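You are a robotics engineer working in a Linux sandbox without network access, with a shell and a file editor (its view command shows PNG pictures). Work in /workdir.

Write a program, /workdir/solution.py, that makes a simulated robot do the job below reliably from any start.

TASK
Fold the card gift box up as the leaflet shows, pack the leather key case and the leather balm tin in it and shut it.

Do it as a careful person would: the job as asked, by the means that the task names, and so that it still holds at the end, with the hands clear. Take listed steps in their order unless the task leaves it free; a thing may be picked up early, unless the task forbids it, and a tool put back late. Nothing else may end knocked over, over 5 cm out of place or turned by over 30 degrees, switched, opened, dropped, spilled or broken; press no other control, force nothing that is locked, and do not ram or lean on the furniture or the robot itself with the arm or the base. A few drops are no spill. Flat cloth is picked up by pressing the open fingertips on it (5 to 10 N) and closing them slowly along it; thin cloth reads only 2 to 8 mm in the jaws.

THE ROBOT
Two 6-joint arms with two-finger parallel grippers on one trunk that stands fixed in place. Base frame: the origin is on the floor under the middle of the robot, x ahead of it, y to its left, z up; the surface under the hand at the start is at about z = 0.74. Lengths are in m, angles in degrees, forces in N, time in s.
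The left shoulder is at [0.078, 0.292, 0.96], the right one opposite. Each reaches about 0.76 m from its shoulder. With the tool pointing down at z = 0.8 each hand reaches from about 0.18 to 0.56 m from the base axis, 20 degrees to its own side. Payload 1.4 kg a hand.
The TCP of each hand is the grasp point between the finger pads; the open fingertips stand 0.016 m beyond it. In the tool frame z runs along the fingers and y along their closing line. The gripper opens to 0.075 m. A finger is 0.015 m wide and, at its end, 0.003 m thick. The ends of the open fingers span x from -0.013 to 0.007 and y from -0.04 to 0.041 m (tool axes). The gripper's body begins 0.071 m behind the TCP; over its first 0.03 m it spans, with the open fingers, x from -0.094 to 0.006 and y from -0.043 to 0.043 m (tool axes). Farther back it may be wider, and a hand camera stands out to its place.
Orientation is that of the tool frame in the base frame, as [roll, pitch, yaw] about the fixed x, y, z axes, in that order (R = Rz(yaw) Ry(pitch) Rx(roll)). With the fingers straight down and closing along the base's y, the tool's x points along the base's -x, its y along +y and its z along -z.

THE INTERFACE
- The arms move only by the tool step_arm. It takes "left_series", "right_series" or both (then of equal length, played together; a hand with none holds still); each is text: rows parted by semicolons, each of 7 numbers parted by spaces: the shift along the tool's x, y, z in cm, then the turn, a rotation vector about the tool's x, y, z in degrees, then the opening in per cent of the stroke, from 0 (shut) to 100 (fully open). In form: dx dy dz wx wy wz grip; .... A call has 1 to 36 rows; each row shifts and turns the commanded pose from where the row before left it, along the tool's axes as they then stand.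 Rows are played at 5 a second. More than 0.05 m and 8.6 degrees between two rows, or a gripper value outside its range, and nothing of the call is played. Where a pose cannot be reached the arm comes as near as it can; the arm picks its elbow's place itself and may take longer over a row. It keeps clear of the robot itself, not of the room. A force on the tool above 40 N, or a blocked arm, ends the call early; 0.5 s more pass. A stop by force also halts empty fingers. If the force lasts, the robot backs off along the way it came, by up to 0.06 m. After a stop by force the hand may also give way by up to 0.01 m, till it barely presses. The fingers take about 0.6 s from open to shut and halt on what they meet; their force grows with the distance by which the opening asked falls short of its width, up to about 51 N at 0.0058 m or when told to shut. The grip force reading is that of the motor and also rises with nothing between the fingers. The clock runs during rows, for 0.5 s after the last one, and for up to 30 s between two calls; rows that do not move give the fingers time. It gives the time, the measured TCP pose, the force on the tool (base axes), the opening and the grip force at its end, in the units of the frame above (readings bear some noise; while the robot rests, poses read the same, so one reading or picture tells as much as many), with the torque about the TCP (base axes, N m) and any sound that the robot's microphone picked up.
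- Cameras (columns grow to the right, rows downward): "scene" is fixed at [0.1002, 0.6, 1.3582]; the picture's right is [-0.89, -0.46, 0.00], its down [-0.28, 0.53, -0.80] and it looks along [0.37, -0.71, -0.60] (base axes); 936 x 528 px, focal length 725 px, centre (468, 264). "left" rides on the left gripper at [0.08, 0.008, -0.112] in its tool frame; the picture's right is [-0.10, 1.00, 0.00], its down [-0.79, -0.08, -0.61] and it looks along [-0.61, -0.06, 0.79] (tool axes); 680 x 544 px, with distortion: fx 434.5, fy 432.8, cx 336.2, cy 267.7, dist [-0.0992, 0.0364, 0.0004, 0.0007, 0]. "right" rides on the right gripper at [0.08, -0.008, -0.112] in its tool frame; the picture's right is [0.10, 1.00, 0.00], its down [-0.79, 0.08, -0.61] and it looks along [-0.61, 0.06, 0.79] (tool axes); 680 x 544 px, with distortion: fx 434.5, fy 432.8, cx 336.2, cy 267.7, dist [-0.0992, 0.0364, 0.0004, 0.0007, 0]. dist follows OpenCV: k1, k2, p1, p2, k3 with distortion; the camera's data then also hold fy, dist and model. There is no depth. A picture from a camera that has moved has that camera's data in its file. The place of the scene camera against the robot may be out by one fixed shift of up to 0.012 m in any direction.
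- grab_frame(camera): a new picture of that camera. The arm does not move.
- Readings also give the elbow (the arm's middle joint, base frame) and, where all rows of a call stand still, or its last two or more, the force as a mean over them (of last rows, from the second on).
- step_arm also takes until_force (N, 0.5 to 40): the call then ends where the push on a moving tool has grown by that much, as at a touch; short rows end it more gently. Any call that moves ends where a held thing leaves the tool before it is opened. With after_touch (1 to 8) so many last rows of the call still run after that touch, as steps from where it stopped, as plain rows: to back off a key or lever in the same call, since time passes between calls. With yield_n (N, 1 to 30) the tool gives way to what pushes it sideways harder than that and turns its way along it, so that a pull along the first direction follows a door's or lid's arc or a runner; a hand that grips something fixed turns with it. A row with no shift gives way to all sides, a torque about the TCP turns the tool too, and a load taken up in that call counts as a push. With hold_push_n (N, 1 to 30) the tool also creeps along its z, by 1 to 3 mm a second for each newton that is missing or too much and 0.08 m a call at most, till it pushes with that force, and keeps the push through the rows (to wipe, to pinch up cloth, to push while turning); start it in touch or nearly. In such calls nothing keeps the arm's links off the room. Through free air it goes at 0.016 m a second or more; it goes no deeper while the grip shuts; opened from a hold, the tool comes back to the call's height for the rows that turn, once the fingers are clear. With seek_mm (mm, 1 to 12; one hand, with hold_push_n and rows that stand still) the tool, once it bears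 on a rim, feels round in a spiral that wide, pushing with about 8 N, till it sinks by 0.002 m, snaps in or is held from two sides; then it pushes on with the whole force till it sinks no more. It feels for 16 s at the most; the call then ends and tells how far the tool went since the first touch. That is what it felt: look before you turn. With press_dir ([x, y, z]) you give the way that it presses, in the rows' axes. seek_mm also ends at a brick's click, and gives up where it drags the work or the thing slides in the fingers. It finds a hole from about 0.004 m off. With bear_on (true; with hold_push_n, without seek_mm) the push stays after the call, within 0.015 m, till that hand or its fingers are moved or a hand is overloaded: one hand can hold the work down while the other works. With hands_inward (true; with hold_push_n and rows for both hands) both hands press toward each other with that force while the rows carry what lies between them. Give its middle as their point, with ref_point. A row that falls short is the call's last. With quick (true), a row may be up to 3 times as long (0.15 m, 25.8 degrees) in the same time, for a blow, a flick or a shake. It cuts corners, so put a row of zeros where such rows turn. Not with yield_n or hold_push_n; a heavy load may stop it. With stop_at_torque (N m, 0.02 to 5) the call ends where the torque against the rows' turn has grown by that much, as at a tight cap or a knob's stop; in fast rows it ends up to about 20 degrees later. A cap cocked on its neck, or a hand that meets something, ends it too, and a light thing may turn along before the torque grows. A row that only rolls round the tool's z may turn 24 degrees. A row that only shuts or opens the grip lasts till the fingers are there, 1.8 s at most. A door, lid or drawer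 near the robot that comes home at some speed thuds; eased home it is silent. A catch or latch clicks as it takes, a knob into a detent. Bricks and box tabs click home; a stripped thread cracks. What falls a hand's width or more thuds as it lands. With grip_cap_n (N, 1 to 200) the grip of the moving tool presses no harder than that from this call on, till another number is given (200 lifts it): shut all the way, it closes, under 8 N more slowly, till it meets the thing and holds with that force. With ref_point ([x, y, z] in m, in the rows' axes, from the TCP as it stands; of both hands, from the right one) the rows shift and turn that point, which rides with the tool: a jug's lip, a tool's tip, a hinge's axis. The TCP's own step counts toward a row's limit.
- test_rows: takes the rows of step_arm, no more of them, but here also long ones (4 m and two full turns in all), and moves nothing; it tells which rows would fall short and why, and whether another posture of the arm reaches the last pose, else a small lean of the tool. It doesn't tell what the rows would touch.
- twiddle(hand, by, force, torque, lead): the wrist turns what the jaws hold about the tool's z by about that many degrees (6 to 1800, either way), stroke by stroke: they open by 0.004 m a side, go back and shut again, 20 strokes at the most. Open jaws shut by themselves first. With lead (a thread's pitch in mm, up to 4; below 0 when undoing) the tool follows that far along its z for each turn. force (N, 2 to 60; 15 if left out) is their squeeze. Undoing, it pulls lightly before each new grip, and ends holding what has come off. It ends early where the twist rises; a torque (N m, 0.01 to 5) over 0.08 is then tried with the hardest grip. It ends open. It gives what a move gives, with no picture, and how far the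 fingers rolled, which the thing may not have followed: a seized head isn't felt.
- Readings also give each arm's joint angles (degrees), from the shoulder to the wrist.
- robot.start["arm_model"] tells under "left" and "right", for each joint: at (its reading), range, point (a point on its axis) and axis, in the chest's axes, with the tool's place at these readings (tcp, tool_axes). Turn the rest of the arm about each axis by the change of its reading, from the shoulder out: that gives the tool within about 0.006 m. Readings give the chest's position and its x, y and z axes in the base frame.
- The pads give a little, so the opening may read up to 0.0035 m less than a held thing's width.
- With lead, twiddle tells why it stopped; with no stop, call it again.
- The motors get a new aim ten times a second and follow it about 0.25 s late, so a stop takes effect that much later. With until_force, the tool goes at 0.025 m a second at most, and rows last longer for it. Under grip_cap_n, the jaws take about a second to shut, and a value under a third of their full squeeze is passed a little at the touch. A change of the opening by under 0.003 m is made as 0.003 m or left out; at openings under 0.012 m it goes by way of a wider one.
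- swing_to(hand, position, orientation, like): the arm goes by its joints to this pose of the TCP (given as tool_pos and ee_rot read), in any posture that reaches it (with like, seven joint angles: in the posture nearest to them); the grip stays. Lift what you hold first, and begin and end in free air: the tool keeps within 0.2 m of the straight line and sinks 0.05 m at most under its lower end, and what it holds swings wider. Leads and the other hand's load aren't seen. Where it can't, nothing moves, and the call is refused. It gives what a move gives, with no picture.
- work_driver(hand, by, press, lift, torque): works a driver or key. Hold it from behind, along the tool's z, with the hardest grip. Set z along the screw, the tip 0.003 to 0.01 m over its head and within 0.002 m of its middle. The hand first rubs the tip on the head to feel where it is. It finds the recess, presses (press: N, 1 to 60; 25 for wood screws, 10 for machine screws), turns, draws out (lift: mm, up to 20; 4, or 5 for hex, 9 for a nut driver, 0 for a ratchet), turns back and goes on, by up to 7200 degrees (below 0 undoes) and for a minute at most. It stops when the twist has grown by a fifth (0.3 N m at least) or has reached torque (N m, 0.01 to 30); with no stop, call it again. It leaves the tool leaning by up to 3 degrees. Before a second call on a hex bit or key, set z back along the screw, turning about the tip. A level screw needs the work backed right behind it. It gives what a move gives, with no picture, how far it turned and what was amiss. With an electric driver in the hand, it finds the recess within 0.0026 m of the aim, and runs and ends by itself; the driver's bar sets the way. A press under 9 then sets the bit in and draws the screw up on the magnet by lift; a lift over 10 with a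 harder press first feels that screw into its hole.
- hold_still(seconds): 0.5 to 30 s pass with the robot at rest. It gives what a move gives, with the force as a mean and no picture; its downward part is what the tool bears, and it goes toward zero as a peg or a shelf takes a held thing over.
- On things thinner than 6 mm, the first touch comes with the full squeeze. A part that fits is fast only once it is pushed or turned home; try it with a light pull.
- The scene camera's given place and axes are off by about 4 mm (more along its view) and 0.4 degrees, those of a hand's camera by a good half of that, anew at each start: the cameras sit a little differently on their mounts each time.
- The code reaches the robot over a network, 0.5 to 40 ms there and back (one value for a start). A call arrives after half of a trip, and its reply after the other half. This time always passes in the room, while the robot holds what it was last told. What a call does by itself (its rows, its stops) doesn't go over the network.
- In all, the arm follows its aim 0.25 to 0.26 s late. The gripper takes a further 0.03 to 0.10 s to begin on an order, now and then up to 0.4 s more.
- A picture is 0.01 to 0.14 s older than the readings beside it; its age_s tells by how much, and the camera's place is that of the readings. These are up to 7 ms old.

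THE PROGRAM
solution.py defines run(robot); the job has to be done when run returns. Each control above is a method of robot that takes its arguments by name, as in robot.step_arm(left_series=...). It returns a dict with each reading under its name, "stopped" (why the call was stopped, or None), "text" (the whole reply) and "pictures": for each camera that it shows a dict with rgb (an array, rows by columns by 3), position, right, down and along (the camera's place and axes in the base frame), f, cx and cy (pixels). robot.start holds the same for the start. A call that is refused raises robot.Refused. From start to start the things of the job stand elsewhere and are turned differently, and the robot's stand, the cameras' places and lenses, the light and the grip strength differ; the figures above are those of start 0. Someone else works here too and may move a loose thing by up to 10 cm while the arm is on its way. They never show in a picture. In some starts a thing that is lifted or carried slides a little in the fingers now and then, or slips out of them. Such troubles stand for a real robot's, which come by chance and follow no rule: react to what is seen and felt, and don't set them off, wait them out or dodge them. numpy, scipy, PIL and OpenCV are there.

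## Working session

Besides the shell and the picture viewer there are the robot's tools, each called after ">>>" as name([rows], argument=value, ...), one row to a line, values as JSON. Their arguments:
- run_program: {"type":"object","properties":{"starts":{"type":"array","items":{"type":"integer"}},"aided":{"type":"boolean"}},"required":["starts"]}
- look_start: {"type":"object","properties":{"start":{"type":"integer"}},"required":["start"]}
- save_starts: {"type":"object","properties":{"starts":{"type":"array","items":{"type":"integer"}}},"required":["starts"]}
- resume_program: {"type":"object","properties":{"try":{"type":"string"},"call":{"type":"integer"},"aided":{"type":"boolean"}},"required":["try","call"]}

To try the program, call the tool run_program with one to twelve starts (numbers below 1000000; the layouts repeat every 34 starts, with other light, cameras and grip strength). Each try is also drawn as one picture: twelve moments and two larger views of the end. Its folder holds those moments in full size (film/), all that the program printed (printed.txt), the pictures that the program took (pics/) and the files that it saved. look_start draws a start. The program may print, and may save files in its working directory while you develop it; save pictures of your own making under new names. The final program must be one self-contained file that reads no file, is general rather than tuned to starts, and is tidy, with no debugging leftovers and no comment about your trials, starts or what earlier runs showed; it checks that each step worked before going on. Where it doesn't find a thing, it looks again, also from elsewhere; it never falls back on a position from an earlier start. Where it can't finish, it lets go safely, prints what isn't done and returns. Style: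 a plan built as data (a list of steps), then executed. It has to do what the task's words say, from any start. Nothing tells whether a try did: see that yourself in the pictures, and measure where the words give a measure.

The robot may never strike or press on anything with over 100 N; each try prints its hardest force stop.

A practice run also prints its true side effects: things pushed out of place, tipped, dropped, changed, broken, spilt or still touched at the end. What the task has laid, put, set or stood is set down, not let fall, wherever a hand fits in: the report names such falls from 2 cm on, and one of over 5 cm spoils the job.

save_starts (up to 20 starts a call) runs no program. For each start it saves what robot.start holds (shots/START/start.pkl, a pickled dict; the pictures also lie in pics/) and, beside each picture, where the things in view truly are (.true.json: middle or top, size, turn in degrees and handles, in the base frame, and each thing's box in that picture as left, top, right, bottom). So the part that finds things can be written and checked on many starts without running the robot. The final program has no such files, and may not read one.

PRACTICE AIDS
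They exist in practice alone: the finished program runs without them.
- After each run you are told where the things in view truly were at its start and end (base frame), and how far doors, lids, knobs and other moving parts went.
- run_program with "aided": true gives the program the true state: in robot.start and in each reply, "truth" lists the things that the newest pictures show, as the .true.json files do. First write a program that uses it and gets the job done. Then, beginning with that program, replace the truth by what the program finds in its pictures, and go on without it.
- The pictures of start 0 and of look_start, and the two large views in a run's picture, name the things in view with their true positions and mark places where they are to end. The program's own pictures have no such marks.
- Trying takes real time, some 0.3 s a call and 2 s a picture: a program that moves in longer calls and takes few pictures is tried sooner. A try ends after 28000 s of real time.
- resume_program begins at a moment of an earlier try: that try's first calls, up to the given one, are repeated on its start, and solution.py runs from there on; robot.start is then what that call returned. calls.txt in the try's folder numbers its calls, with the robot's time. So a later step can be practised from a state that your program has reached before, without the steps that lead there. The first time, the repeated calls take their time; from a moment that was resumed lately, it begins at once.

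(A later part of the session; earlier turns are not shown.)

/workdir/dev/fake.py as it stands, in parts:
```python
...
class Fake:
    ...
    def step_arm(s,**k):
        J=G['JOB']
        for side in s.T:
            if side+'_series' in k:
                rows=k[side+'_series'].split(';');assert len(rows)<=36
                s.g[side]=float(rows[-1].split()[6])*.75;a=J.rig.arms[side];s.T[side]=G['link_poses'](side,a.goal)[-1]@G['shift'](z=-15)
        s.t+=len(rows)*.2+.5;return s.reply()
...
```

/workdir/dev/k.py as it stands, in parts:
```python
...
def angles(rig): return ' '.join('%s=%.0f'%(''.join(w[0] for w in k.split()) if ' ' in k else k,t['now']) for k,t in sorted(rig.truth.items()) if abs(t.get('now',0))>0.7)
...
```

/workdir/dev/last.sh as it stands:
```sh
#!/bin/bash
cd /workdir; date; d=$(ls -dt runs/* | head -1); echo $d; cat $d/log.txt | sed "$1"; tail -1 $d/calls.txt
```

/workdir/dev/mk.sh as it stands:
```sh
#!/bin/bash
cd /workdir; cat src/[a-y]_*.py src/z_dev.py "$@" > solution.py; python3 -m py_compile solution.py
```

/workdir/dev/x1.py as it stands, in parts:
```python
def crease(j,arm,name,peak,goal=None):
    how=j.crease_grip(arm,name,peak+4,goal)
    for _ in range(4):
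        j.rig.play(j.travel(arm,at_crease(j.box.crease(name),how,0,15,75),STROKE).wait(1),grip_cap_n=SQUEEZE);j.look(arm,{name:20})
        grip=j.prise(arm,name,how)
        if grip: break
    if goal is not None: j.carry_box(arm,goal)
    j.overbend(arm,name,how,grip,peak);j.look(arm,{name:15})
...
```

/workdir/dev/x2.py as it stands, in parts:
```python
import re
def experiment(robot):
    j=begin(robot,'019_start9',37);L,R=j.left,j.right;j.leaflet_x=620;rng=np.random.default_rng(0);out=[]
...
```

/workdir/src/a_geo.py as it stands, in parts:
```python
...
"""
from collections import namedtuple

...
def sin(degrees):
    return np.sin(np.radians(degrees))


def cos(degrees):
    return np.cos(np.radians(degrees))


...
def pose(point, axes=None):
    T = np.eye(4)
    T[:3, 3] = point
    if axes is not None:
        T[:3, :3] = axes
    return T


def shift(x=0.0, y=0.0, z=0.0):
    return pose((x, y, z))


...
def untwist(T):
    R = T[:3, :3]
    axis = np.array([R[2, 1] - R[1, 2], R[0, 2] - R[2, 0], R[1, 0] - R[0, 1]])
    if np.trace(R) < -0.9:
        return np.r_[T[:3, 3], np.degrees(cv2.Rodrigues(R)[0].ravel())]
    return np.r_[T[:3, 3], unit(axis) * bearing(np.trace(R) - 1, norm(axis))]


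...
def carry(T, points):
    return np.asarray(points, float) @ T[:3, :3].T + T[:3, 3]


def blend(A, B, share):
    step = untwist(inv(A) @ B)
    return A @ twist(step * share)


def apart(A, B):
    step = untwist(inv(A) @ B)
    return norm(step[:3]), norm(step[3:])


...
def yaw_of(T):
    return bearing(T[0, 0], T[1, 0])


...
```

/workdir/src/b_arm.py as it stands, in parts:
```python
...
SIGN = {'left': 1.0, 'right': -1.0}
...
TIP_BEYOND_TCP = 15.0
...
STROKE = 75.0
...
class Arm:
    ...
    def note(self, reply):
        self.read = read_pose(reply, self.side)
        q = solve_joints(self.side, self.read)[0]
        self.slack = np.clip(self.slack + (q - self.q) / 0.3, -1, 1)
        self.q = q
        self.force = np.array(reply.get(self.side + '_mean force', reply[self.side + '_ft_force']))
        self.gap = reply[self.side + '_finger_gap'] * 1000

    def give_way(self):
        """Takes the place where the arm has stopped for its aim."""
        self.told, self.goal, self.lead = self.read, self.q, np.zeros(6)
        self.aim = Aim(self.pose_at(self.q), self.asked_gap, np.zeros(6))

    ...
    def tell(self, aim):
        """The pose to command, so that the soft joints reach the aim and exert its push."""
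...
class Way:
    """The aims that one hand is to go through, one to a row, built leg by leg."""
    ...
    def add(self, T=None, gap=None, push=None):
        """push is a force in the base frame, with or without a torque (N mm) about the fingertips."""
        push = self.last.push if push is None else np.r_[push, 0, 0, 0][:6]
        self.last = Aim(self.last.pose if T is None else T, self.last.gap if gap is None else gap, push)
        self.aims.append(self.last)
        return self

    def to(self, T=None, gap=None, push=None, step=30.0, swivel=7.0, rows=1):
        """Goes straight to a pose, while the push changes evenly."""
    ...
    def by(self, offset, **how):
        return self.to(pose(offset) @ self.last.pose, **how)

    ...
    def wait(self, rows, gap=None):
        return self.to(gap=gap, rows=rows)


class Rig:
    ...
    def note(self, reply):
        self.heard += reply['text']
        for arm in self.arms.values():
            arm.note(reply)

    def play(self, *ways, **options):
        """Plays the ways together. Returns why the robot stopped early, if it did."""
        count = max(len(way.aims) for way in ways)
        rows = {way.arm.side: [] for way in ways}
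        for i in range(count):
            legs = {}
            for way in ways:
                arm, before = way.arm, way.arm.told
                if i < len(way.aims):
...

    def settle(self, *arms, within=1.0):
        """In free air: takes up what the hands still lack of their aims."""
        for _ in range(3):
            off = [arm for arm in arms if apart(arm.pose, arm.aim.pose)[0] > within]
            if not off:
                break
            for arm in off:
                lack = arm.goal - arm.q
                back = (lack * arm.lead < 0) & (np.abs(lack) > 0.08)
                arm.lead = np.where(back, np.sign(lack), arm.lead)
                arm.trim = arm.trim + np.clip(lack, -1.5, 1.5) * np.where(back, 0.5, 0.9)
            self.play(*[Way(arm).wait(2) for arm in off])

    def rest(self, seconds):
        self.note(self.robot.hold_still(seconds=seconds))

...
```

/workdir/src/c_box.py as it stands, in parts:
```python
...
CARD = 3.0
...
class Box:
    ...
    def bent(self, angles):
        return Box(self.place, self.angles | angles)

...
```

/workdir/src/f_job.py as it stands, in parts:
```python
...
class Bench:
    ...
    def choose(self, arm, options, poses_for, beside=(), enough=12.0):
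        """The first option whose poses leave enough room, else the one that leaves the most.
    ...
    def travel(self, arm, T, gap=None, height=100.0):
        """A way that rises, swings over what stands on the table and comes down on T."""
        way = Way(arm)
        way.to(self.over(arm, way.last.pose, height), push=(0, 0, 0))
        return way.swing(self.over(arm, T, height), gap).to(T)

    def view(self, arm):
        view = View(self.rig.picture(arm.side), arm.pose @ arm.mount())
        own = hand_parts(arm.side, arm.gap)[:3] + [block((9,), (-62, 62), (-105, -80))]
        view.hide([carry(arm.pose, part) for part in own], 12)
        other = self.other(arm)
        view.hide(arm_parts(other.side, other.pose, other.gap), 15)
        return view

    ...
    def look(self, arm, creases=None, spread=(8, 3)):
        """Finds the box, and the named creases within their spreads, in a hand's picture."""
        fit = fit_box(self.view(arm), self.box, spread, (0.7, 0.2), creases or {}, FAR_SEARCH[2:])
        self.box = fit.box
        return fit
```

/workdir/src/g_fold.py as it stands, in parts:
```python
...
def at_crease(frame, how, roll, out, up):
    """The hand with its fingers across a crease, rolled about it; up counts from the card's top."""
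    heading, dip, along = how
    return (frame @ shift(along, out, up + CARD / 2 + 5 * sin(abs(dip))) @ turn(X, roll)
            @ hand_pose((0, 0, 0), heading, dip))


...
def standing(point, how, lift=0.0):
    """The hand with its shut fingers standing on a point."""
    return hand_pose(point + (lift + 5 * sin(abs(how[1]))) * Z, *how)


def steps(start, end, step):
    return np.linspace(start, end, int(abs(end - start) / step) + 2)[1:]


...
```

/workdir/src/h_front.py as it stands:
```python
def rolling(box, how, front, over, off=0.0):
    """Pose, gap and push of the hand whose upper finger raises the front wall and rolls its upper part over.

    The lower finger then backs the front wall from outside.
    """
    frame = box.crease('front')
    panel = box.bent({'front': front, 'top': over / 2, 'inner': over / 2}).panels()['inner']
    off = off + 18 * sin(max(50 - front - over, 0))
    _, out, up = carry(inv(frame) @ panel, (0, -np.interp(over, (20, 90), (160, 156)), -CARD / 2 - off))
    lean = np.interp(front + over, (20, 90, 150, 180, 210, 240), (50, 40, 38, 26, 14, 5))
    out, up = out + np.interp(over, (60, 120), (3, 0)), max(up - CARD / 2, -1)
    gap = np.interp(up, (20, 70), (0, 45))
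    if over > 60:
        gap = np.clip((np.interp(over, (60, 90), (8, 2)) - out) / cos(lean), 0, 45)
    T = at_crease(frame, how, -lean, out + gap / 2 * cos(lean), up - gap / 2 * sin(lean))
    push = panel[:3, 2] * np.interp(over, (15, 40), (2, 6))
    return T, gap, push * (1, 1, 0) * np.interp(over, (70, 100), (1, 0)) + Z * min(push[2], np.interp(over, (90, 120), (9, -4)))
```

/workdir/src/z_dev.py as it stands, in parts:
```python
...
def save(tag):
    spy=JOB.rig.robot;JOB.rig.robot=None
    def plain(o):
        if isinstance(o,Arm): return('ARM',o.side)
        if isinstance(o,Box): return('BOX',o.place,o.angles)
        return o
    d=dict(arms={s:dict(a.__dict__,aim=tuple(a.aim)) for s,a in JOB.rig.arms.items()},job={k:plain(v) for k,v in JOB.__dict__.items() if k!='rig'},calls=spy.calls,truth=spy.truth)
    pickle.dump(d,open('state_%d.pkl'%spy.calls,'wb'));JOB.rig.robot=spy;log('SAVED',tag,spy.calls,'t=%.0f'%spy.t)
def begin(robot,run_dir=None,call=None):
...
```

```bash
cd /workdir && python3 - <<'E'
import re
s=open('src/b_arm.py').read()
a=s.index('    def play(self, *ways, **options):');b=s.index('    def settle(self')
s=s[:a]+'''    def play(self, *ways, carry_on=False, **options):
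        """Plays the ways together. Returns why the robot stopped early, if it did.

        With carry_on it goes on where the fingers only lost touch with the card.
        """
        ways = {way.arm.side: way for way in ways}
        at = {side: arm.told for side, arm in self.arms.items()}
        stops = []
        for i in range(max(len(way.aims) for way in ways.values())):
            for way in ways.values():
                if i < len(way.aims):
                    way.arm.tell(way.aims[i])
            stops.append({side: (arm.told, arm.asked_gap) for side, arm in self.arms.items()})
        moving = list(ways)
        for _ in range(8):
            stopped, done = self.send(at, stops, moving, options)
            if not (stopped and carry_on and 'held thing' in stopped):
                break
            at, moving = {side: arm.read for side, arm in self.arms.items()}, list(SIGN)
            stops = [stops[done]] * 2 + stops[done:]
        if stopped:
            for arm in self.arms.values():
                arm.give_way()
        return stopped

    def send(self, at, stops, sides, options):
        """Sends the rows from one commanded pose through the stops. Returns why and at which stop it ended early."""
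        rows, owners = {side: [] for side in sides}, []
        for i, stop in enumerate(stops):
            legs = {side: [T @ shift(z=-TIP_BEYOND_TCP) for T in (at[side], stop[side][0])] for side in sides}
            parts = int(np.ceil(max(max(length / 47, angle / 8.3, 1e-9)
                                    for length, angle in (apart(*leg) for leg in legs.values()))))
            for side, leg in legs.items():
                poses = [blend(*leg, k / parts) for k in range(parts + 1)]
                for A, B in zip(poses, poses[1:]):
                    row = np.r_[untwist(inv(A) @ B) * [.1, .1, .1, 1, 1, 1], np.clip(stop[side][1] / STROKE * 100, 0, 100)]
                    rows[side].append(' '.join('%.4f' % v for v in row))
            owners += [i] * parts
            at = {side: stop[side][0] for side in sides}
        cuts = np.linspace(0, len(owners), int(np.ceil(len(owners) / 36)) + 1).astype(int)
        for first, last in zip(cuts, cuts[1:]):
            reply = self.robot.step_arm(**{side + '_series': '; '.join(rows[side][first:last]) for side in sides}, **options)
            self.note(reply)
            stopped = reply['stopped'] or ('out of reach' if 'out of reach' in reply['text'] else None)
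            if stopped:
                row = re.search(r'row (\\d+)', stopped)
                return stopped, owners[min(first + int(row[1]), last) - 1 if row else last - 1]
        return None, len(stops)

'''+s[b:]
open('src/b_arm.py','w').write(s)
s=open('src/a_geo.py').read()
s=s.replace('from collections import namedtuple','import re\nfrom collections import namedtuple');open('src/a_geo.py','w').write(s)
s=open('src/h_front.py').read()
s=s.replace("-np.interp(over, (20, 90), (160, 156))","-np.interp(over, (20, 90, 115, 150), (160, 156, 159, 171))").replace("(50, 40, 38, 26, 14, 5)","(50, 40, 38, 26, 14, 0)")
s=s.replace("gap = np.clip((np.interp(over, (60, 90), (8, 2)) - out) / cos(lean), 0, 45)","gap = np.clip((np.interp(over, (60, 90), (8, 2)) - out) / cos(lean), 0, 50)").replace("(9, -4)","(9, -2)")
open('src/h_front.py','w').write(s)
E
cat > dev/x6.py <<'E'
def pin(j,arm,spot,how,force):
    point=carry(j.box.place,(*spot,CARD/2));how=(yaw_of(j.box.place)+how[0],*how[1:])
    j.rig.play(j.travel(arm,standing(point,how)@shift(z=-75),0).to(standing(point,how,8),step=20))
    j.rig.settle(arm,within=2)
    j.rig.play(Way(arm).to(standing(point,how),rows=2).to(push=-force*Z,rows=3));note('holding',arm)
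def experiment(robot):
    j=begin(robot,'029_start9',156);L,R=j.left,j.right
    pin(j,R,(0,44),(90,42),26)
    how=j.choose(L,[(hd,d,0) for d in(10,0,20,-10) for hd in(180,0)],lambda how:[rolling(j.box,how,*a)[0] for a in((40,0),(90,0),(90,60),(90,120),(90,150))],[R.pose])
    f0=j.box.angles['front'];j.how=how
    j.rig.play(Way(L).to(*rolling(j.box,how,f0,0,18)[:2]).to(rolling(j.box,how,f0,0)[0],step=8));w=Way(L)
    for a in steps(f0,90,7): w.add(*rolling(j.box,how,a,5))
    j.rig.play(w.wait(1));note('pushed',L,R);o=5
    for o1 in(90,120,135,150):
        w=Way(L)
        for a in steps(o,o1,6): w.add(*rolling(j.box,how,90,a))
        j.rig.play(w.wait(1),carry_on=True);note('roll%d'%o1,L,R);o=o1
    save('rolled');fr=j.box.crease('front')
    low=lambda gap:at_crease(fr,how,0,2-gap/2,3)
    j.rig.play(Way(L).to(low(36),36,-1*Z,rows=3).wait(1),carry_on=True);note('low',L,R)
    for g in(30,24,18,12,6,0):
        j.rig.play(Way(L).to(low(max(g,9)),g,rows=2).wait(1),carry_on=True);note('squeeze%d'%g,L)
    j.rig.rest(3);save('squeezed')
    j.rig.play(Way(L).to(push=0*Z,rows=2).to(gap=40,rows=3).by(90*Z),Way(R).wait(5).to(push=0*Z,rows=3).to(R.aim.pose@shift(z=-80)));note('free',L,R)
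    j.box=j.box.bent({'front':90,'top':90,'inner':90})
    j.look(L,{'front':5,'top':5,'inner':5});save('front')
E
dev/mk.sh dev/x6.py
```

```text
(no output)
```

>>> resume_program(try="029_start9", call=156, aided=true)

```text
start 9: the program ran to its end; ended at 404 s after 18 calls; force stops 0; side effects: none; picture: runs/030_start9/film.png
truly, at the start (base frame, m): card gift box middle [0.448, -0.058, 0.741], turned 148.0 degrees; leather key case middle [0.567, 0.209, 0.75], turned -21.0 degrees; card gift box inside top [0.447, -0.059, 0.743], turned 148.0 degrees; leather balm tin middle [0.443, 0.249, 0.75], turned -82.0 degrees; card gift box lid flap middle [0.311, -0.28, 0.741], turned to 0.0 degrees (shut 90.0, open 0.0); card gift box left lid wing middle [0.438, -0.266, 0.741], turned to 0.0 degrees (shut 90.0, open 0.0); card gift box lid middle [0.354, -0.21, 0.741], turned to -0.0 degrees (shut 90.0, open 0.0); card gift box right lid wing middle [0.267, -0.16, 0.741], turned to 0.0 degrees (shut 90.0, open 0.0); card gift box back wall middle [0.4, -0.136, 0.741], turned to -0.0 degrees (shut 90.0, open 0.0); card gift box left back ear middle [0.495, -0.195, 0.741], turned to 0.0 degrees (shut 90.0, open 0.0); card gift box right back ear middle [0.305, -0.077, 0.741], turned to 0.0 degrees (shut 90.0, open 0.0)
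truly, at the end (base frame, m): card gift box middle [0.403, -0.032, 0.741], turned 180.0 degrees; leather key case middle [0.457, 0.365, 0.75], turned -41.0 degrees; card gift box inside top [0.403, -0.033, 0.743], turned 180.0 degrees; card gift box inner wall middle [0.403, 0.04, 0.794], turned to 62.0 degrees (shut 90.0, open 0.0); card gift box wall top middle [0.403, 0.065, 0.785], turned to 53.9 degrees (shut 90.0, open 0.0); card gift box back wall middle [0.402, -0.124, 0.742], turned to 0.0 degrees (shut 90.0, open 0.0); card gift box left back ear middle [0.462, -0.099, 0.769], turned to 82.1 degrees (shut 90.0, open 0.0); card gift box right back ear middle [0.343, -0.095, 0.769], turned to 88.7 degrees (shut 90.0, open 0.0); card gift box front wall middle [0.403, 0.051, 0.762], turned to 52.1 degrees (shut 90.0, open 0.0); card gift box left front ear middle [0.462, 0.034, 0.769], turned to 85.7 degrees (shut 90.0, open 0.0); card gift box right front ear middle [0.344, 0.033, 0.769], turned to 87.6 degrees (shut 90.0, open 0.0); card gift box lid middle [0.402, -0.211, 0.742], turned to -0.0 degrees (shut 90.0, open 0.0); card gift box left side middle [0.491, -0.032, 0.767], turned to 86.7 degrees (shut 90.0, open 0.0); card gift box right side middle [0.314, -0.031, 0.767], turned to 86.2 degrees (shut 90.0, open 0.0); card gift box right lid wing middle [0.301, -0.214, 0.742], turned to 0.2 degrees (shut 90.0, open 0.0); card gift box left lid wing middle [0.503, -0.214, 0.742], turned to 0.1 degrees (shut 90.0, open 0.0)
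truly, parts that move: card gift box lid flap turns from 90 (shut) to 0 (open) degrees: 0 at the start, 0 to 0.1 on the way, 0.1 at the end; card gift box left lid wing turns from 90 (shut) to 0 (open) degrees: 0 at the start, 0 to 0.2 on the way, 0.1 at the end; card gift box lid turns from 90 (shut) to 0 (open) degrees: -0 at the start, -0.1 to 0.1 on the way, -0 at the end; card gift box right lid wing turns from 90 (shut) to 0 (open) degrees: 0 at the start, 0 to 0.2 on the way, 0.2 at the end; card gift box back wall turns from 90 (shut) to 0 (open) degrees: -0 at the start, -0.7 to 0.3 on the way, 0 at the end; card gift box left back ear turns from 90 (shut) to 0 (open) degrees: 0 at the start, 0 to 87.1 on the way, 82.1 at the end; card gift box right back ear turns from 90 (shut) to 0 (open) degrees: 0 at the start, 0 to 88.8 on the way, 88.7 at the end; card gift box inner wall turns from 90 (shut) to 0 (open) degrees: 0.4 at the start, 0.3 to 111 on the way, 62 at the end
```

```bash
cd /workdir && dev/last.sh 's/fe+=.*be-=[0-9]*/~/'
```

```text
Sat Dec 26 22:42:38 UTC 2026
runs/030_start9
  158 holding r tip[ 9.5 47.4 -2.5] aim[-0.  44.   4.8] F[-0.9  0.7 27. ] g0.0 | 402.4 -31.6 179.7 fr=39 to=1 in=1 s+=84 ~ 
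   chose l [180 -10   0] room 47 apart 11
  160 pushed l tip[  0.7 -83.4  80.8] aim[  0.  -84.9  79.9] F[ 2.4 -3.8  2.6] g45.2 r tip[10.  47.9 -3.9] aim[-0.  44.   4.8] F[ 0.4 -0.1 26.5] g0.0 | 402.4 -31.6 179.7 fr=90 to=5 in=4 s+=84 ~ 
  161 roll90 l tip[  0.4 -53.   47.9] aim[ -0.  -50.   49.3] F[ 2.7 -1.5  5.9] g40.2 r tip[ 9.9 48.  -3.8] aim[-0.  44.   4.8] F[ 0.2  2.  25.8] g0.0 | 402.4 -31.6 179.7 fr=90 to=71 in=12 s+=86 ~ 
  162 roll120 l tip[  0.7 -53.9  34. ] aim[  0.  -48.4  33.6] F[ 2.  -3.8  5. ] g40.2 r tip[ 9.9 48.  -3.8] aim[-0.  44.   4.8] F[ 0.5  0.7 26.5] g0.0 | 402.4 -31.6 179.7 fr=91 to=97 in=17 s+=90 ~ 
  163 roll135 l tip[  1.2 -51.3  26.6] aim[  0.  -49.1  24. ] F[ 8.6 -6.   6.4] g39.8 r tip[ 9.9 48.  -3.8] aim[-0.  44.   4.8] F[ 2.4  1.7 26.3] g0.0 | 402.4 -31.6 179.7 fr=91 to=98 in=28 s+=90 ~ 
  164 roll150 l tip[  1.  -52.2  23.2] aim[  0.  -51.8  14.2] F[ 3.4 -3.9  5.5] g33.1 r tip[ 9.9 48.  -3.8] aim[-0.  44.   4.8] F[ 0.9  1.2 26.2] g0.0 | 402.4 -31.6 179.7 fr=90 to=98 in=40 s+=90 ~ 
SAVED rolled 164 t=388
  165 low l tip[  0.1 -50.5  19.3] aim[ -0.  -50.5   5.4] F[-0.9  0.1  5.6] g36.3 r tip[ 9.9 48.  -3.8] aim[-0.  44.   4.8] F[ 0.4  1.1 26.9] g0.0 | 402.4 -31.6 179.7 fr=90 to=98 in=41 s+=90 ~ 
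  166 squeeze30 l tip[  0.3 -54.5  18.5] aim[ -0.  -53.5   5.4] F[-9.2  6.6  2.9] g28.9 | 402.4 -31.6 179.7 fr=90 to=98 in=51 s+=90 ~ 
  167 squeeze24 l tip[  1.2 -57.1  17.9] aim[  0.2 -56.5   5.4] F[-3.6  3.6  4.4] g23.4 | 402.6 -31.6 179.7 fr=90 to=98 in=59 s+=90 ~ 
  168 squeeze18 l tip[  1.8 -59.   18. ] aim[  0.2 -59.5   5.4] F[-0.9  0.5  4.3] g20.3 | 402.6 -31.6 179.7 fr=89 to=93 in=69 s+=89 ~ 
  169 squeeze12 l tip[  1.9 -60.9  18.8] aim[  0.2 -62.5   5.4] F[-3.7  1.5  4.8] g14.8 | 402.6 -31.6 179.7 fr=90 to=75 in=95 s+=89 ~ 
  170 squeeze6 l tip[  2.  -63.   18.9] aim[  0.2 -64.    5.4] F[-2.4  0.8  5.4] g8.6 | 402.6 -31.6 179.7 fr=90 to=69 in=111 s+=88 ~ 
  171 squeeze0 l tip[  2.  -63.   18.9] aim[  0.2 -64.    5.4] F[-1.9  1.   4.6] g8.6 | 402.6 -31.6 179.7 fr=90 to=69 in=111 s+=88 ~ 
SAVED squeezed 172 t=401
  173 free l tip[ -0.4 -63.5  97.6] aim[  0.2 -64.   95.4] F[-1.3  0.4 -1.1] g39.8 r tip[ 0.4 97.  65.6] aim[ 0.2 97.5 64.3] F[ 2.8 -1.3 -3.1] g0.0 | 402.6 -31.6 179.7 fr=52 to=54 in=62 s+=86 ~ 
  174 look l 0.23 396.4 -29.8 180.2 fr=103 to=90 in=90 | true 402.6 -31.6 179.7 fr=52 to=54 in=62
SAVED front 174 t=404
174 404.0 s grab_frame
```

```bash
cd /workdir && cat > dev/x7.py <<'E'
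def experiment(robot):
    j=begin(robot,'030_start9',172);L,R=j.left,j.right;how=j.how
    j.box=j.box.bent({'front':90,'top':69,'inner':111})
    fr=j.box.crease('front');low=lambda gap,up=3:at_crease(fr,how,0,2-gap/2,up)
    j.view(R)
    for cap in(25,12,6):
        j.rig.play(Way(L).to(low(9,16),0,0*Z,rows=4).wait(2),carry_on=True,grip_cap_n=cap);note('cap%d'%cap,L)
    j.view(R)
    j.rig.play(Way(L).to(low(9,2),0,-10*Z,rows=6).wait(2),carry_on=True,grip_cap_n=8);note('slid',L)
    j.rig.play(Way(L).to(push=-2*Z,rows=4).wait(4),carry_on=True,grip_cap_n=200);note('squeezed',L)
    j.view(R)
    j.rig.play(Way(L).wait(6),carry_on=True,grip_cap_n=10);note('cap10',L)
    save('low')
    j.rig.play(Way(R).to(push=0*Z,rows=3).to(R.aim.pose@shift(z=-70)))
    pts=[carry(j.box.place,(x,-61.5,55)) for x in(-70,-55,70,55)]
    opt=j.choose(R,[(*p,hd,d,r) for p in pts for d in(0,20,35,-20,-35) for r in(0,20,-20,35,-35) for hd in range(0,360,45)],lambda o:[standing(np.array(o[:3]),o[3:])],[L.pose])
    p,h=np.array(opt[:3]),opt[3:]
    j.rig.play(j.travel(R,standing(p,h,15),0));j.rig.settle(R)
    j.rig.play(Way(R).to(standing(p,h),rows=2))
    for f in(8,16,24,32):
        j.rig.play(Way(R).to(push=-f*Z,rows=3).wait(2),carry_on=True);note('press%d'%f,L,R)
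    j.rig.play(Way(L).wait(6),carry_on=True,grip_cap_n=200);note('cap200',L,R)
    j.rig.play(Way(L).wait(4,12),carry_on=True);note('gap12',L,R)
    j.rig.play(Way(L).wait(4,16),carry_on=True);note('gap16',L,R)
    j.rig.play(Way(R).to(push=0*Z,rows=3).by(40*Z));note('off',L,R)
    j.rig.play(Way(L).to(gap=40,rows=3).by(90*Z));note('free',L,R)
E
dev/mk.sh dev/x7.py
```

```text
(no output)
```

>>> resume_program(try="030_start9", call=172, aided=true)

```text
start 9: the program ran to its end; ended at 414 s after 10 calls; force stops 0; side effects: order box front is still touched; order box inner is still touched; picture: runs/031_start9/film.png
truly, at the start (base frame, m): card gift box middle [0.448, -0.058, 0.741], turned 148.0 degrees; leather key case middle [0.567, 0.209, 0.75], turned -21.0 degrees; card gift box inside top [0.447, -0.059, 0.743], turned 148.0 degrees; leather balm tin middle [0.443, 0.249, 0.75], turned -82.0 degrees; card gift box lid flap middle [0.311, -0.28, 0.741], turned to 0.0 degrees (shut 90.0, open 0.0); card gift box left lid wing middle [0.438, -0.266, 0.741], turned to 0.0 degrees (shut 90.0, open 0.0); card gift box lid middle [0.354, -0.21, 0.741], turned to -0.0 degrees (shut 90.0, open 0.0); card gift box right lid wing middle [0.267, -0.16, 0.741], turned to 0.0 degrees (shut 90.0, open 0.0); card gift box back wall middle [0.4, -0.136, 0.741], turned to -0.0 degrees (shut 90.0, open 0.0); card gift box left back ear middle [0.495, -0.195, 0.741], turned to 0.0 degrees (shut 90.0, open 0.0); card gift box right back ear middle [0.305, -0.077, 0.741], turned to 0.0 degrees (shut 90.0, open 0.0)
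truly, at the end (base frame, m): card gift box middle [0.403, -0.032, 0.742], turned 180.0 degrees; leather key case middle [0.457, 0.365, 0.75], turned -41.0 degrees; card gift box inside top [0.403, -0.033, 0.743], turned 180.0 degrees; card gift box inner wall middle [0.403, 0.029, 0.77], turned to 109.7 degrees (shut 90.0, open 0.0); card gift box front wall middle [0.403, 0.035, 0.767], turned to 90.0 degrees (shut 90.0, open 0.0); card gift box wall top middle [0.403, 0.032, 0.794], turned to 70.4 degrees (shut 90.0, open 0.0); card gift box left front ear middle [0.461, 0.032, 0.768], turned to 89.6 degrees (shut 90.0, open 0.0); card gift box right front ear middle [0.345, 0.032, 0.768], turned to 89.6 degrees (shut 90.0, open 0.0); card gift box back wall middle [0.402, -0.124, 0.742], turned to -0.2 degrees (shut 90.0, open 0.0); card gift box left back ear middle [0.461, -0.099, 0.768], turned to 82.1 degrees (shut 90.0, open 0.0); card gift box right back ear middle [0.344, -0.095, 0.768], turned to 88.7 degrees (shut 90.0, open 0.0); card gift box left side middle [0.49, -0.032, 0.767], turned to 88.3 degrees (shut 90.0, open 0.0); card gift box lid middle [0.402, -0.211, 0.742], turned to -0.1 degrees (shut 90.0, open 0.0); card gift box right side middle [0.315, -0.031, 0.767], turned to 88.3 degrees (shut 90.0, open 0.0); card gift box right lid wing middle [0.301, -0.214, 0.742], turned to 0.2 degrees (shut 90.0, open 0.0); card gift box left lid wing middle [0.503, -0.214, 0.742], turned to 0.1 degrees (shut 90.0, open 0.0)
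truly, parts that move: card gift box lid flap turns from 90 (shut) to 0 (open) degrees: 0 at the start, 0 to 0 on the way, 0 at the end; card gift box left lid wing turns from 90 (shut) to 0 (open) degrees: 0 at the start, 0 to 0.2 on the way, 0.1 at the end; card gift box lid turns from 90 (shut) to 0 (open) degrees: -0 at the start, -0.1 to -0 on the way, -0.1 at the end; card gift box right lid wing turns from 90 (shut) to 0 (open) degrees: 0 at the start, 0 to 0.2 on the way, 0.2 at the end; card gift box back wall turns from 90 (shut) to 0 (open) degrees: -0 at the start, -0.2 to 0.3 on the way, -0.2 at the end; card gift box left back ear turns from 90 (shut) to 0 (open) degrees: 0 at the start, 0 to 82.1 on the way, 82.1 at the end; card gift box right back ear turns from 90 (shut) to 0 (open) degrees: 0 at the start, 0 to 88.7 on the way, 88.7 at the end; card gift box inner wall turns from 90 (shut) to 0 (open) degrees: 1.4 at the start, 1.4 to 111 on the way, 109.7 at the end
```

```bash
cd /workdir && dev/last.sh 's/fe+=.*be-=[0-9]*/~/'; ls runs/031_start9/pics
```

```text
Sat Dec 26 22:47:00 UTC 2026
runs/031_start9
  174 cap25 l tip[  2.5 -64.6  20.5] aim[  0.2 -64.   18.4] F[ 5.5 -3.7 -1.9] g8.6 | 402.6 -31.6 179.7 fr=90 to=70 in=110 s+=88 ~ 
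  175 cap12 l tip[  2.4 -64.7  20.5] aim[  0.2 -64.   18.4] F[ 4.1 -2.4 -1.3] g8.6 | 402.6 -31.6 179.7 fr=90 to=70 in=110 s+=88 ~ 
  176 cap6 l tip[  2.4 -64.7  20.5] aim[  0.2 -64.   18.4] F[ 3.6 -2.4 -1.3] g8.6 | 402.6 -31.6 179.7 fr=90 to=70 in=110 s+=88 ~ 
  178 slid l tip[  1.7 -64.1  16.2] aim[  0.2 -64.    4.4] F[-5.6  3.6 15.4] g8.6 | 402.6 -31.6 179.7 fr=90 to=70 in=110 s+=88 ~ 
  179 squeezed l tip[  1.4 -64.2  17.8] aim[  0.2 -64.    4.4] F[ 1.6 -1.3  7.3] g8.6 | 402.6 -31.6 179.7 fr=90 to=70 in=110 s+=88 ~ 
  181 cap10 l tip[  1.4 -64.2  17.8] aim[  0.2 -64.    4.4] F[ 0.9 -0.7  7.7] g8.6 | 402.6 -31.6 179.7 fr=90 to=70 in=110 s+=88 ~ 
SAVED low 181 t=412
Traceback (most recent call last):
  File "solution.py", line 1178, in run
    try: experiment(robot)
         ~~~~~~~~~~^^^^^^^
  File "solution.py", line 1195, in experiment
    opt=j.choose(R,[(*p,hd,d,r) for p in pts for d in(0,20,35,-20,-35) for r in(0,20,-20,35,-35) for hd in range(0,360,45)],lambda o:[standing(np.array(o[:3]),o[3:])],[L.pose])
  File "solution.py", line 1152, in choose
    o=Job.choose(self,arm,options,poses_for,beside,**k)
  File "solution.py", line 763, in choose
    raise Failure('the %s hand cannot reach there' % arm.side)
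<run_path>.Failure: the right hand cannot reach there

182 414.2 s step_arm
215_right.json
215_right.png
219_right.json
219_right.png
223_right.json
223_right.png
```

View /workdir/runs/031_start9/pics/215_right.png

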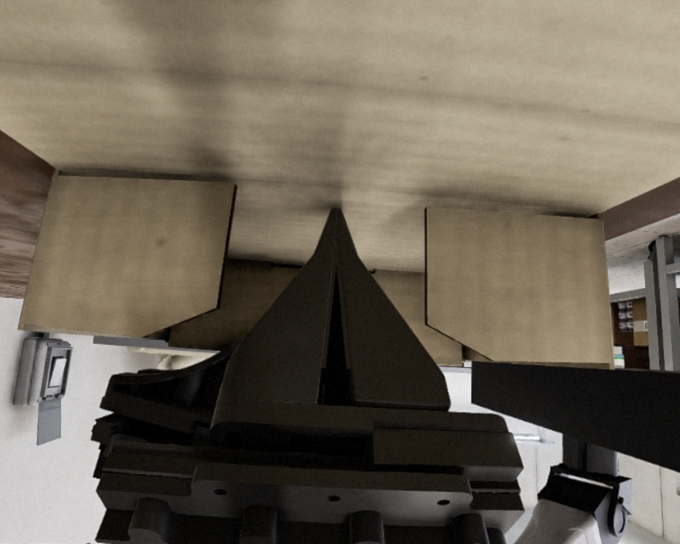

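```bash
cd /workdir && ls runs/030_start9/pics runs/029_start9/pics; ls start0/pics; python3 -c "
from PIL import Image
import glob
f=sorted(glob.glob('runs/031_start9/pics/*right.png'))[0]
im=Image.open(f);print(im.size)
"
```

```text
runs/029_start9/pics:
176_right.json
176_right.png
185_left.json
185_left.png
194_right.json
194_right.png
210_left.json
210_left.png

runs/030_start9/pics:
195_right.json
195_right.png
215_left.json
215_left.png
000_left.json
000_left.png
000_right.json
000_right.png
000_scene.json
000_scene.png
(680, 544)
```

```bash
cd /workdir && python3 -c "
from PIL import Image, ImageOps
im=Image.open('runs/031_start9/pics/215_right.png').crop((210,235,450,315)).rotate(180).resize((1440,480),Image.LANCZOS)
im=im.point(lambda v:min(255,int(255*(v/160)**0.8)));im.save('tmp/z.png')
"; ls tmp | head -50
```

```text
a.png
b.png
body.pkl
c.py
c2.py
c3.py
c4.py
c5.py
c6.py
c7.py
f.py
fit.pkl
k.py
leaf.png
leaf.py
mean.npy
ov.py
ov0.png
ov1.png
ov2.png
p.py
rect.py
t.py
t2.py
z.png
```

View /workdir/tmp/z.png

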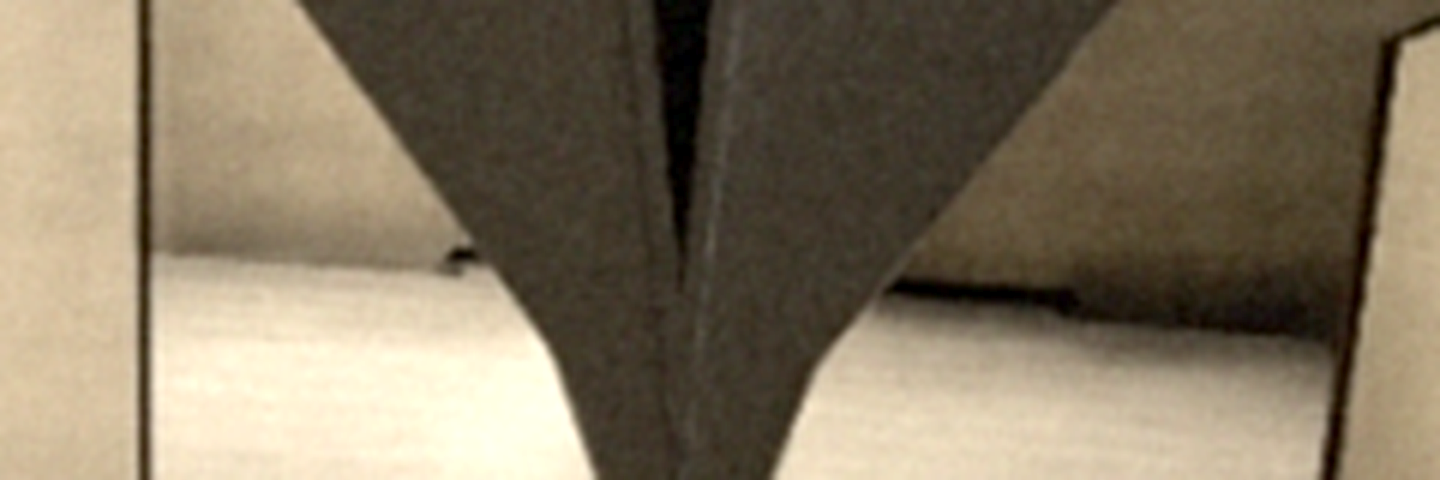

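View /workdir/tmp/leaf.png

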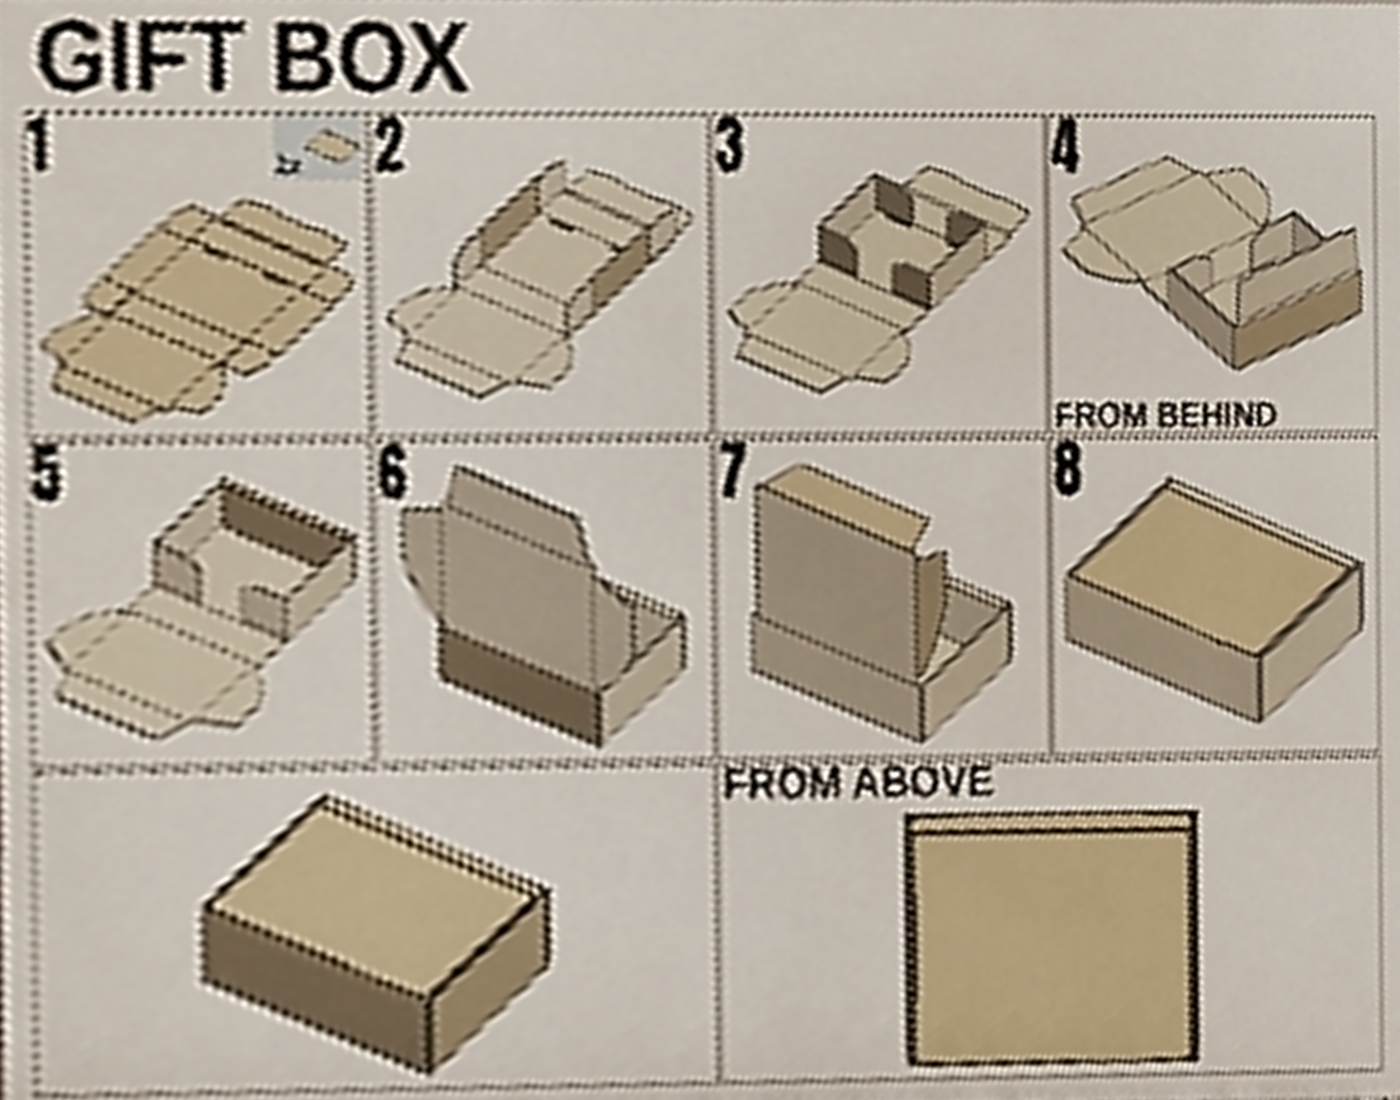

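```bash
cd /workdir && cat > dev/x7.py <<'E'
def experiment(robot):
    j=begin(robot,'030_start9',172);L,R=j.left,j.right;how=j.how
    j.box=j.box.bent({'front':90,'top':69,'inner':111})
    fr=j.box.crease('front');low=lambda gap,up=3,al=0:at_crease(fr,(how[0],how[1],al),0,2-gap/2,up)
    j.rig.play(Way(L).to(low(9,16),0,0*Z,rows=4),carry_on=True)
    j.rig.play(Way(L).wait(5,12),carry_on=True);note('gap12',L)
    j.rig.play(Way(L).wait(5,15),carry_on=True);note('gap15',L)
    j.rig.play(Way(L).wait(8,0),carry_on=True,grip_cap_n=10);note('cap10',L)
    j.rig.play(Way(L).to(low(9,2),0,-14*Z,rows=6).wait(2),carry_on=True);note('slid',L)
    j.rig.play(Way(L).to(push=-1*Z,rows=4).wait(4,15),carry_on=True,grip_cap_n=200);note('gap15',L)
    j.rig.play(Way(L).wait(5,0),carry_on=True);note('squeezed',L)
    j.view(R)
    j.rig.play(Way(L).wait(4,15).to(low(12,6,-55),step=8).wait(2),carry_on=True);note('moved',L)
    j.rig.play(Way(L).to(low(9,6,-55),0,rows=8),carry_on=True,grip_cap_n=12);note('cap12',L)
    save('low')
    j.rig.play(Way(R).to(push=0*Z,rows=3).to(R.aim.pose@shift(z=-70)))
    pts=[carry(j.box.place,(x,-61.5,55)) for x in(-70,-55)]
    opt=j.choose(R,[(*p,hd,d,r) for p in pts for d in(0,20,35,-20,-35) for r in(0,20,-20,35,-35) for hd in range(0,360,45)],lambda o:[standing(np.array(o[:3]),o[3:])],[L.pose])
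    p,h=np.array(opt[:3]),opt[3:]
    j.rig.play(j.travel(R,standing(p,h,15),0));j.rig.settle(R)
    j.rig.play(Way(R).to(standing(p,h),rows=2))
    for f in(8,16,24,32):
        j.rig.play(Way(R).to(push=-f*Z,rows=3).wait(2),carry_on=True);note('press%d'%f,L,R)
    j.rig.play(Way(L).wait(4,15),carry_on=True,grip_cap_n=200);note('gap15',L,R)
    j.rig.play(Way(L).wait(6,0),carry_on=True);note('cap200',L,R)
    j.rig.play(Way(R).to(push=0*Z,rows=3).by(40*Z));note('off',L,R)
    j.rig.play(Way(L).to(gap=40,rows=3).by(90*Z));note('free',L,R)
E
dev/mk.sh dev/x7.py
```

```text
(no output)
```

>>> resume_program(try="030_start9", call=172, aided=true)

```text
start 9: the program ran to its end; ended at 422 s after 11 calls; force stops 0; side effects: order box front is still touched; order box inner is still touched; picture: runs/032_start9/film.png
truly, at the start (base frame, m): card gift box middle [0.448, -0.058, 0.741], turned 148.0 degrees; leather key case middle [0.567, 0.209, 0.75], turned -21.0 degrees; card gift box inside top [0.447, -0.059, 0.743], turned 148.0 degrees; leather balm tin middle [0.443, 0.249, 0.75], turned -82.0 degrees; card gift box lid flap middle [0.311, -0.28, 0.741], turned to 0.0 degrees (shut 90.0, open 0.0); card gift box left lid wing middle [0.438, -0.266, 0.741], turned to 0.0 degrees (shut 90.0, open 0.0); card gift box lid middle [0.354, -0.21, 0.741], turned to -0.0 degrees (shut 90.0, open 0.0); card gift box right lid wing middle [0.267, -0.16, 0.741], turned to 0.0 degrees (shut 90.0, open 0.0); card gift box back wall middle [0.4, -0.136, 0.741], turned to -0.0 degrees (shut 90.0, open 0.0); card gift box left back ear middle [0.495, -0.195, 0.741], turned to 0.0 degrees (shut 90.0, open 0.0); card gift box right back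 ear middle [0.305, -0.077, 0.741], turned to 0.0 degrees (shut 90.0, open 0.0)
truly, at the end (base frame, m): card gift box middle [0.403, -0.031, 0.742], turned 180.0 degrees; leather key case middle [0.457, 0.365, 0.75], turned -41.0 degrees; card gift box inside top [0.403, -0.033, 0.743], turned 180.0 degrees; card gift box right front ear middle [0.345, 0.032, 0.768], turned to 89.6 degrees (shut 90.0, open 0.0); card gift box front wall middle [0.403, 0.035, 0.767], turned to 90.0 degrees (shut 90.0, open 0.0); card gift box inner wall middle [0.403, 0.029, 0.769], turned to 102.8 degrees (shut 90.0, open 0.0); card gift box wall top middle [0.403, 0.032, 0.793], turned to 77.6 degrees (shut 90.0, open 0.0); card gift box back wall middle [0.403, -0.124, 0.742], turned to 0.1 degrees (shut 90.0, open 0.0); card gift box right side middle [0.316, -0.031, 0.767], turned to 88.7 degrees (shut 90.0, open 0.0); card gift box left back ear middle [0.461, -0.099, 0.768], turned to 82.1 degrees (shut 90.0, open 0.0); card gift box right back ear middle [0.344, -0.095, 0.768], turned to 88.7 degrees (shut 90.0, open 0.0); card gift box lid middle [0.402, -0.211, 0.742], turned to -0.1 degrees (shut 90.0, open 0.0); card gift box left front ear middle [0.461, 0.032, 0.768], turned to 89.6 degrees (shut 90.0, open 0.0); card gift box left side middle [0.49, -0.032, 0.767], turned to 88.7 degrees (shut 90.0, open 0.0); card gift box left lid wing middle [0.503, -0.214, 0.742], turned to 0.1 degrees (shut 90.0, open 0.0); card gift box right lid wing middle [0.301, -0.213, 0.742], turned to 0.2 degrees (shut 90.0, open 0.0)
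truly, parts that move: card gift box lid flap turns from 90 (shut) to 0 (open) degrees: 0 at the start, 0 to 0 on the way, 0 at the end; card gift box left lid wing turns from 90 (shut) to 0 (open) degrees: 0 at the start, 0 to 0.1 on the way, 0.1 at the end; card gift box lid turns from 90 (shut) to 0 (open) degrees: -0 at the start, -0.1 to -0 on the way, -0.1 at the end; card gift box right lid wing turns from 90 (shut) to 0 (open) degrees: 0 at the start, 0 to 0.2 on the way, 0.2 at the end; card gift box back wall turns from 90 (shut) to 0 (open) degrees: -0 at the start, -0 to 0.2 on the way, 0.1 at the end; card gift box left back ear turns from 90 (shut) to 0 (open) degrees: 0 at the start, 0 to 82.1 on the way, 82.1 at the end; card gift box right back ear turns from 90 (shut) to 0 (open) degrees: 0 at the start, 0 to 88.7 on the way, 88.7 at the end; card gift box inner wall turns from 90 (shut) to 0 (open) degrees: 110.9 at the start, 101.5 to 110.9 on the way, 102.8 at the end
```

```bash
cd /workdir && dev/last.sh 's/fe+=.*be-=[0-9]*/~/'; ls runs/032_start9/pics
```

```text
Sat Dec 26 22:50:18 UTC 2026
runs/032_start9
  174 gap12 l tip[  2.  -63.7  20.8] aim[  0.2 -64.   18.4] F[ 0.9 -0.8 -1.2] g11.7 | 402.6 -31.6 179.7 fr=90 to=70 in=106 s+=88 ~ 
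  175 gap15 l tip[ -0.4 -64.1  22.6] aim[  0.2 -64.   18.4] F[ 3.1 -2.  -0.4] g14.8 | 402.6 -31.6 179.7 fr=90 to=70 in=106 s+=88 ~ 
  176 cap10 l tip[ -0.5 -64.   23.1] aim[  0.2 -64.   18.4] F[ 5.4 -3.5 -0.2] g9.7 | 402.6 -31.6 179.7 fr=90 to=69 in=109 s+=88 ~ 
  177 slid l tip[ -1.1 -64.1  14.3] aim[  0.2 -64.    4.4] F[-0.6  0.4 17.5] g9.7 | 402.6 -31.6 179.7 fr=90 to=70 in=109 s+=88 ~ 
  178 gap15 l tip[  2.8 -65.7   3. ] aim[  0.2 -63.8   4.4] F[-2.3  1.4  2.2] g14.4 | 402.8 -31.4 179.8 fr=90 to=76 in=102 s+=89 ~ 
  179 squeezed l tip[  2.4 -64.9   3. ] aim[  0.2 -63.8   4.4] F[-3.7  2.8  1.7] g8.6 | 402.8 -31.4 179.8 fr=90 to=78 in=103 s+=89 ~ 
  181 moved l tip[ 57.7 -65.3   5.1] aim[ 55.2 -62.4   8.4] F[-5.8  3.5 -1.7] g15.2 | 402.8 -31.4 179.8 fr=90 to=78 in=102 s+=89 ~ 
  182 cap12 l tip[ 57.2 -65.4   5.1] aim[ 55.2 -63.9   8.4] F[-2.4  2.4  0.4] g8.6 | 402.8 -31.4 179.8 fr=90 to=78 in=103 s+=89 ~ 
SAVED low 182 t=420
Traceback (most recent call last):
  File "solution.py", line 1178, in run
    try: experiment(robot)
         ~~~~~~~~~~^^^^^^^
  File "solution.py", line 1197, in experiment
    opt=j.choose(R,[(*p,hd,d,r) for p in pts for d in(0,20,35,-20,-35) for r in(0,20,-20,35,-35) for hd in range(0,360,45)],lambda o:[standing(np.array(o[:3]),o[3:])],[L.pose])
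  File "solution.py", line 1152, in choose
    o=Job.choose(self,arm,options,poses_for,beside,**k)
  File "solution.py", line 763, in choose
    raise Failure('the %s hand cannot reach there' % arm.side)
<run_path>.Failure: the right hand cannot reach there

183 421.9 s step_arm
223_right.json
223_right.png
```

```bash
cd /workdir && cat > dev/x7.py <<'E'
def experiment(robot):
    j=begin(robot,'030_start9',172);L,R=j.left,j.right;how=j.how
    j.box=j.box.bent({'front':90,'top':69,'inner':111})
    fr=j.box.crease('front')
    def seat(lean,up=22):
        gap=10*cos(lean)+(54-up)*sin(lean)
        return at_crease(fr,how,-lean,1.5-gap/2*cos(lean),up+gap/2*sin(lean))
    j.rig.play(Way(L).to(seat(0),0,0*Z,rows=3).wait(3,14),carry_on=True);note('gap14',L)
    j.rig.play(Way(L).wait(6,0),carry_on=True,grip_cap_n=14);note('cap',L)
    for lean in(12,24,36,45):
        j.rig.play(Way(L).to(seat(lean),0,-10*Z,swivel=4).wait(2),carry_on=True);note('lean%d'%lean,L)
    for f in(18,25,32):
        j.rig.play(Way(L).to(push=-f*Z,rows=3).wait(2),carry_on=True);note('press%d'%f,L,R)
    j.view(R)
    j.rig.play(Way(L).to(push=0*Z,rows=4).wait(3,55).to(L.aim.pose@shift(z=-50)),grip_cap_n=200);note('free',L,R)
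    j.rig.play(Way(R).to(push=0*Z,rows=3).to(R.aim.pose@shift(z=-70)));note('free',L,R)
    j.box=j.box.bent({'front':90,'top':90,'inner':90});j.look(R,{'front':5,'top':5,'inner':5});save('front')
E
sed -i 's/at_crease(fr,how,-lean,/at_crease(fr,how,-lean,/' dev/x7.py; cat src/h_front.py | grep at_crease; dev/mk.sh dev/x7.py
```

```text
    T = at_crease(frame, how, -lean, out + gap / 2 * cos(lean), up - gap / 2 * sin(lean))
```

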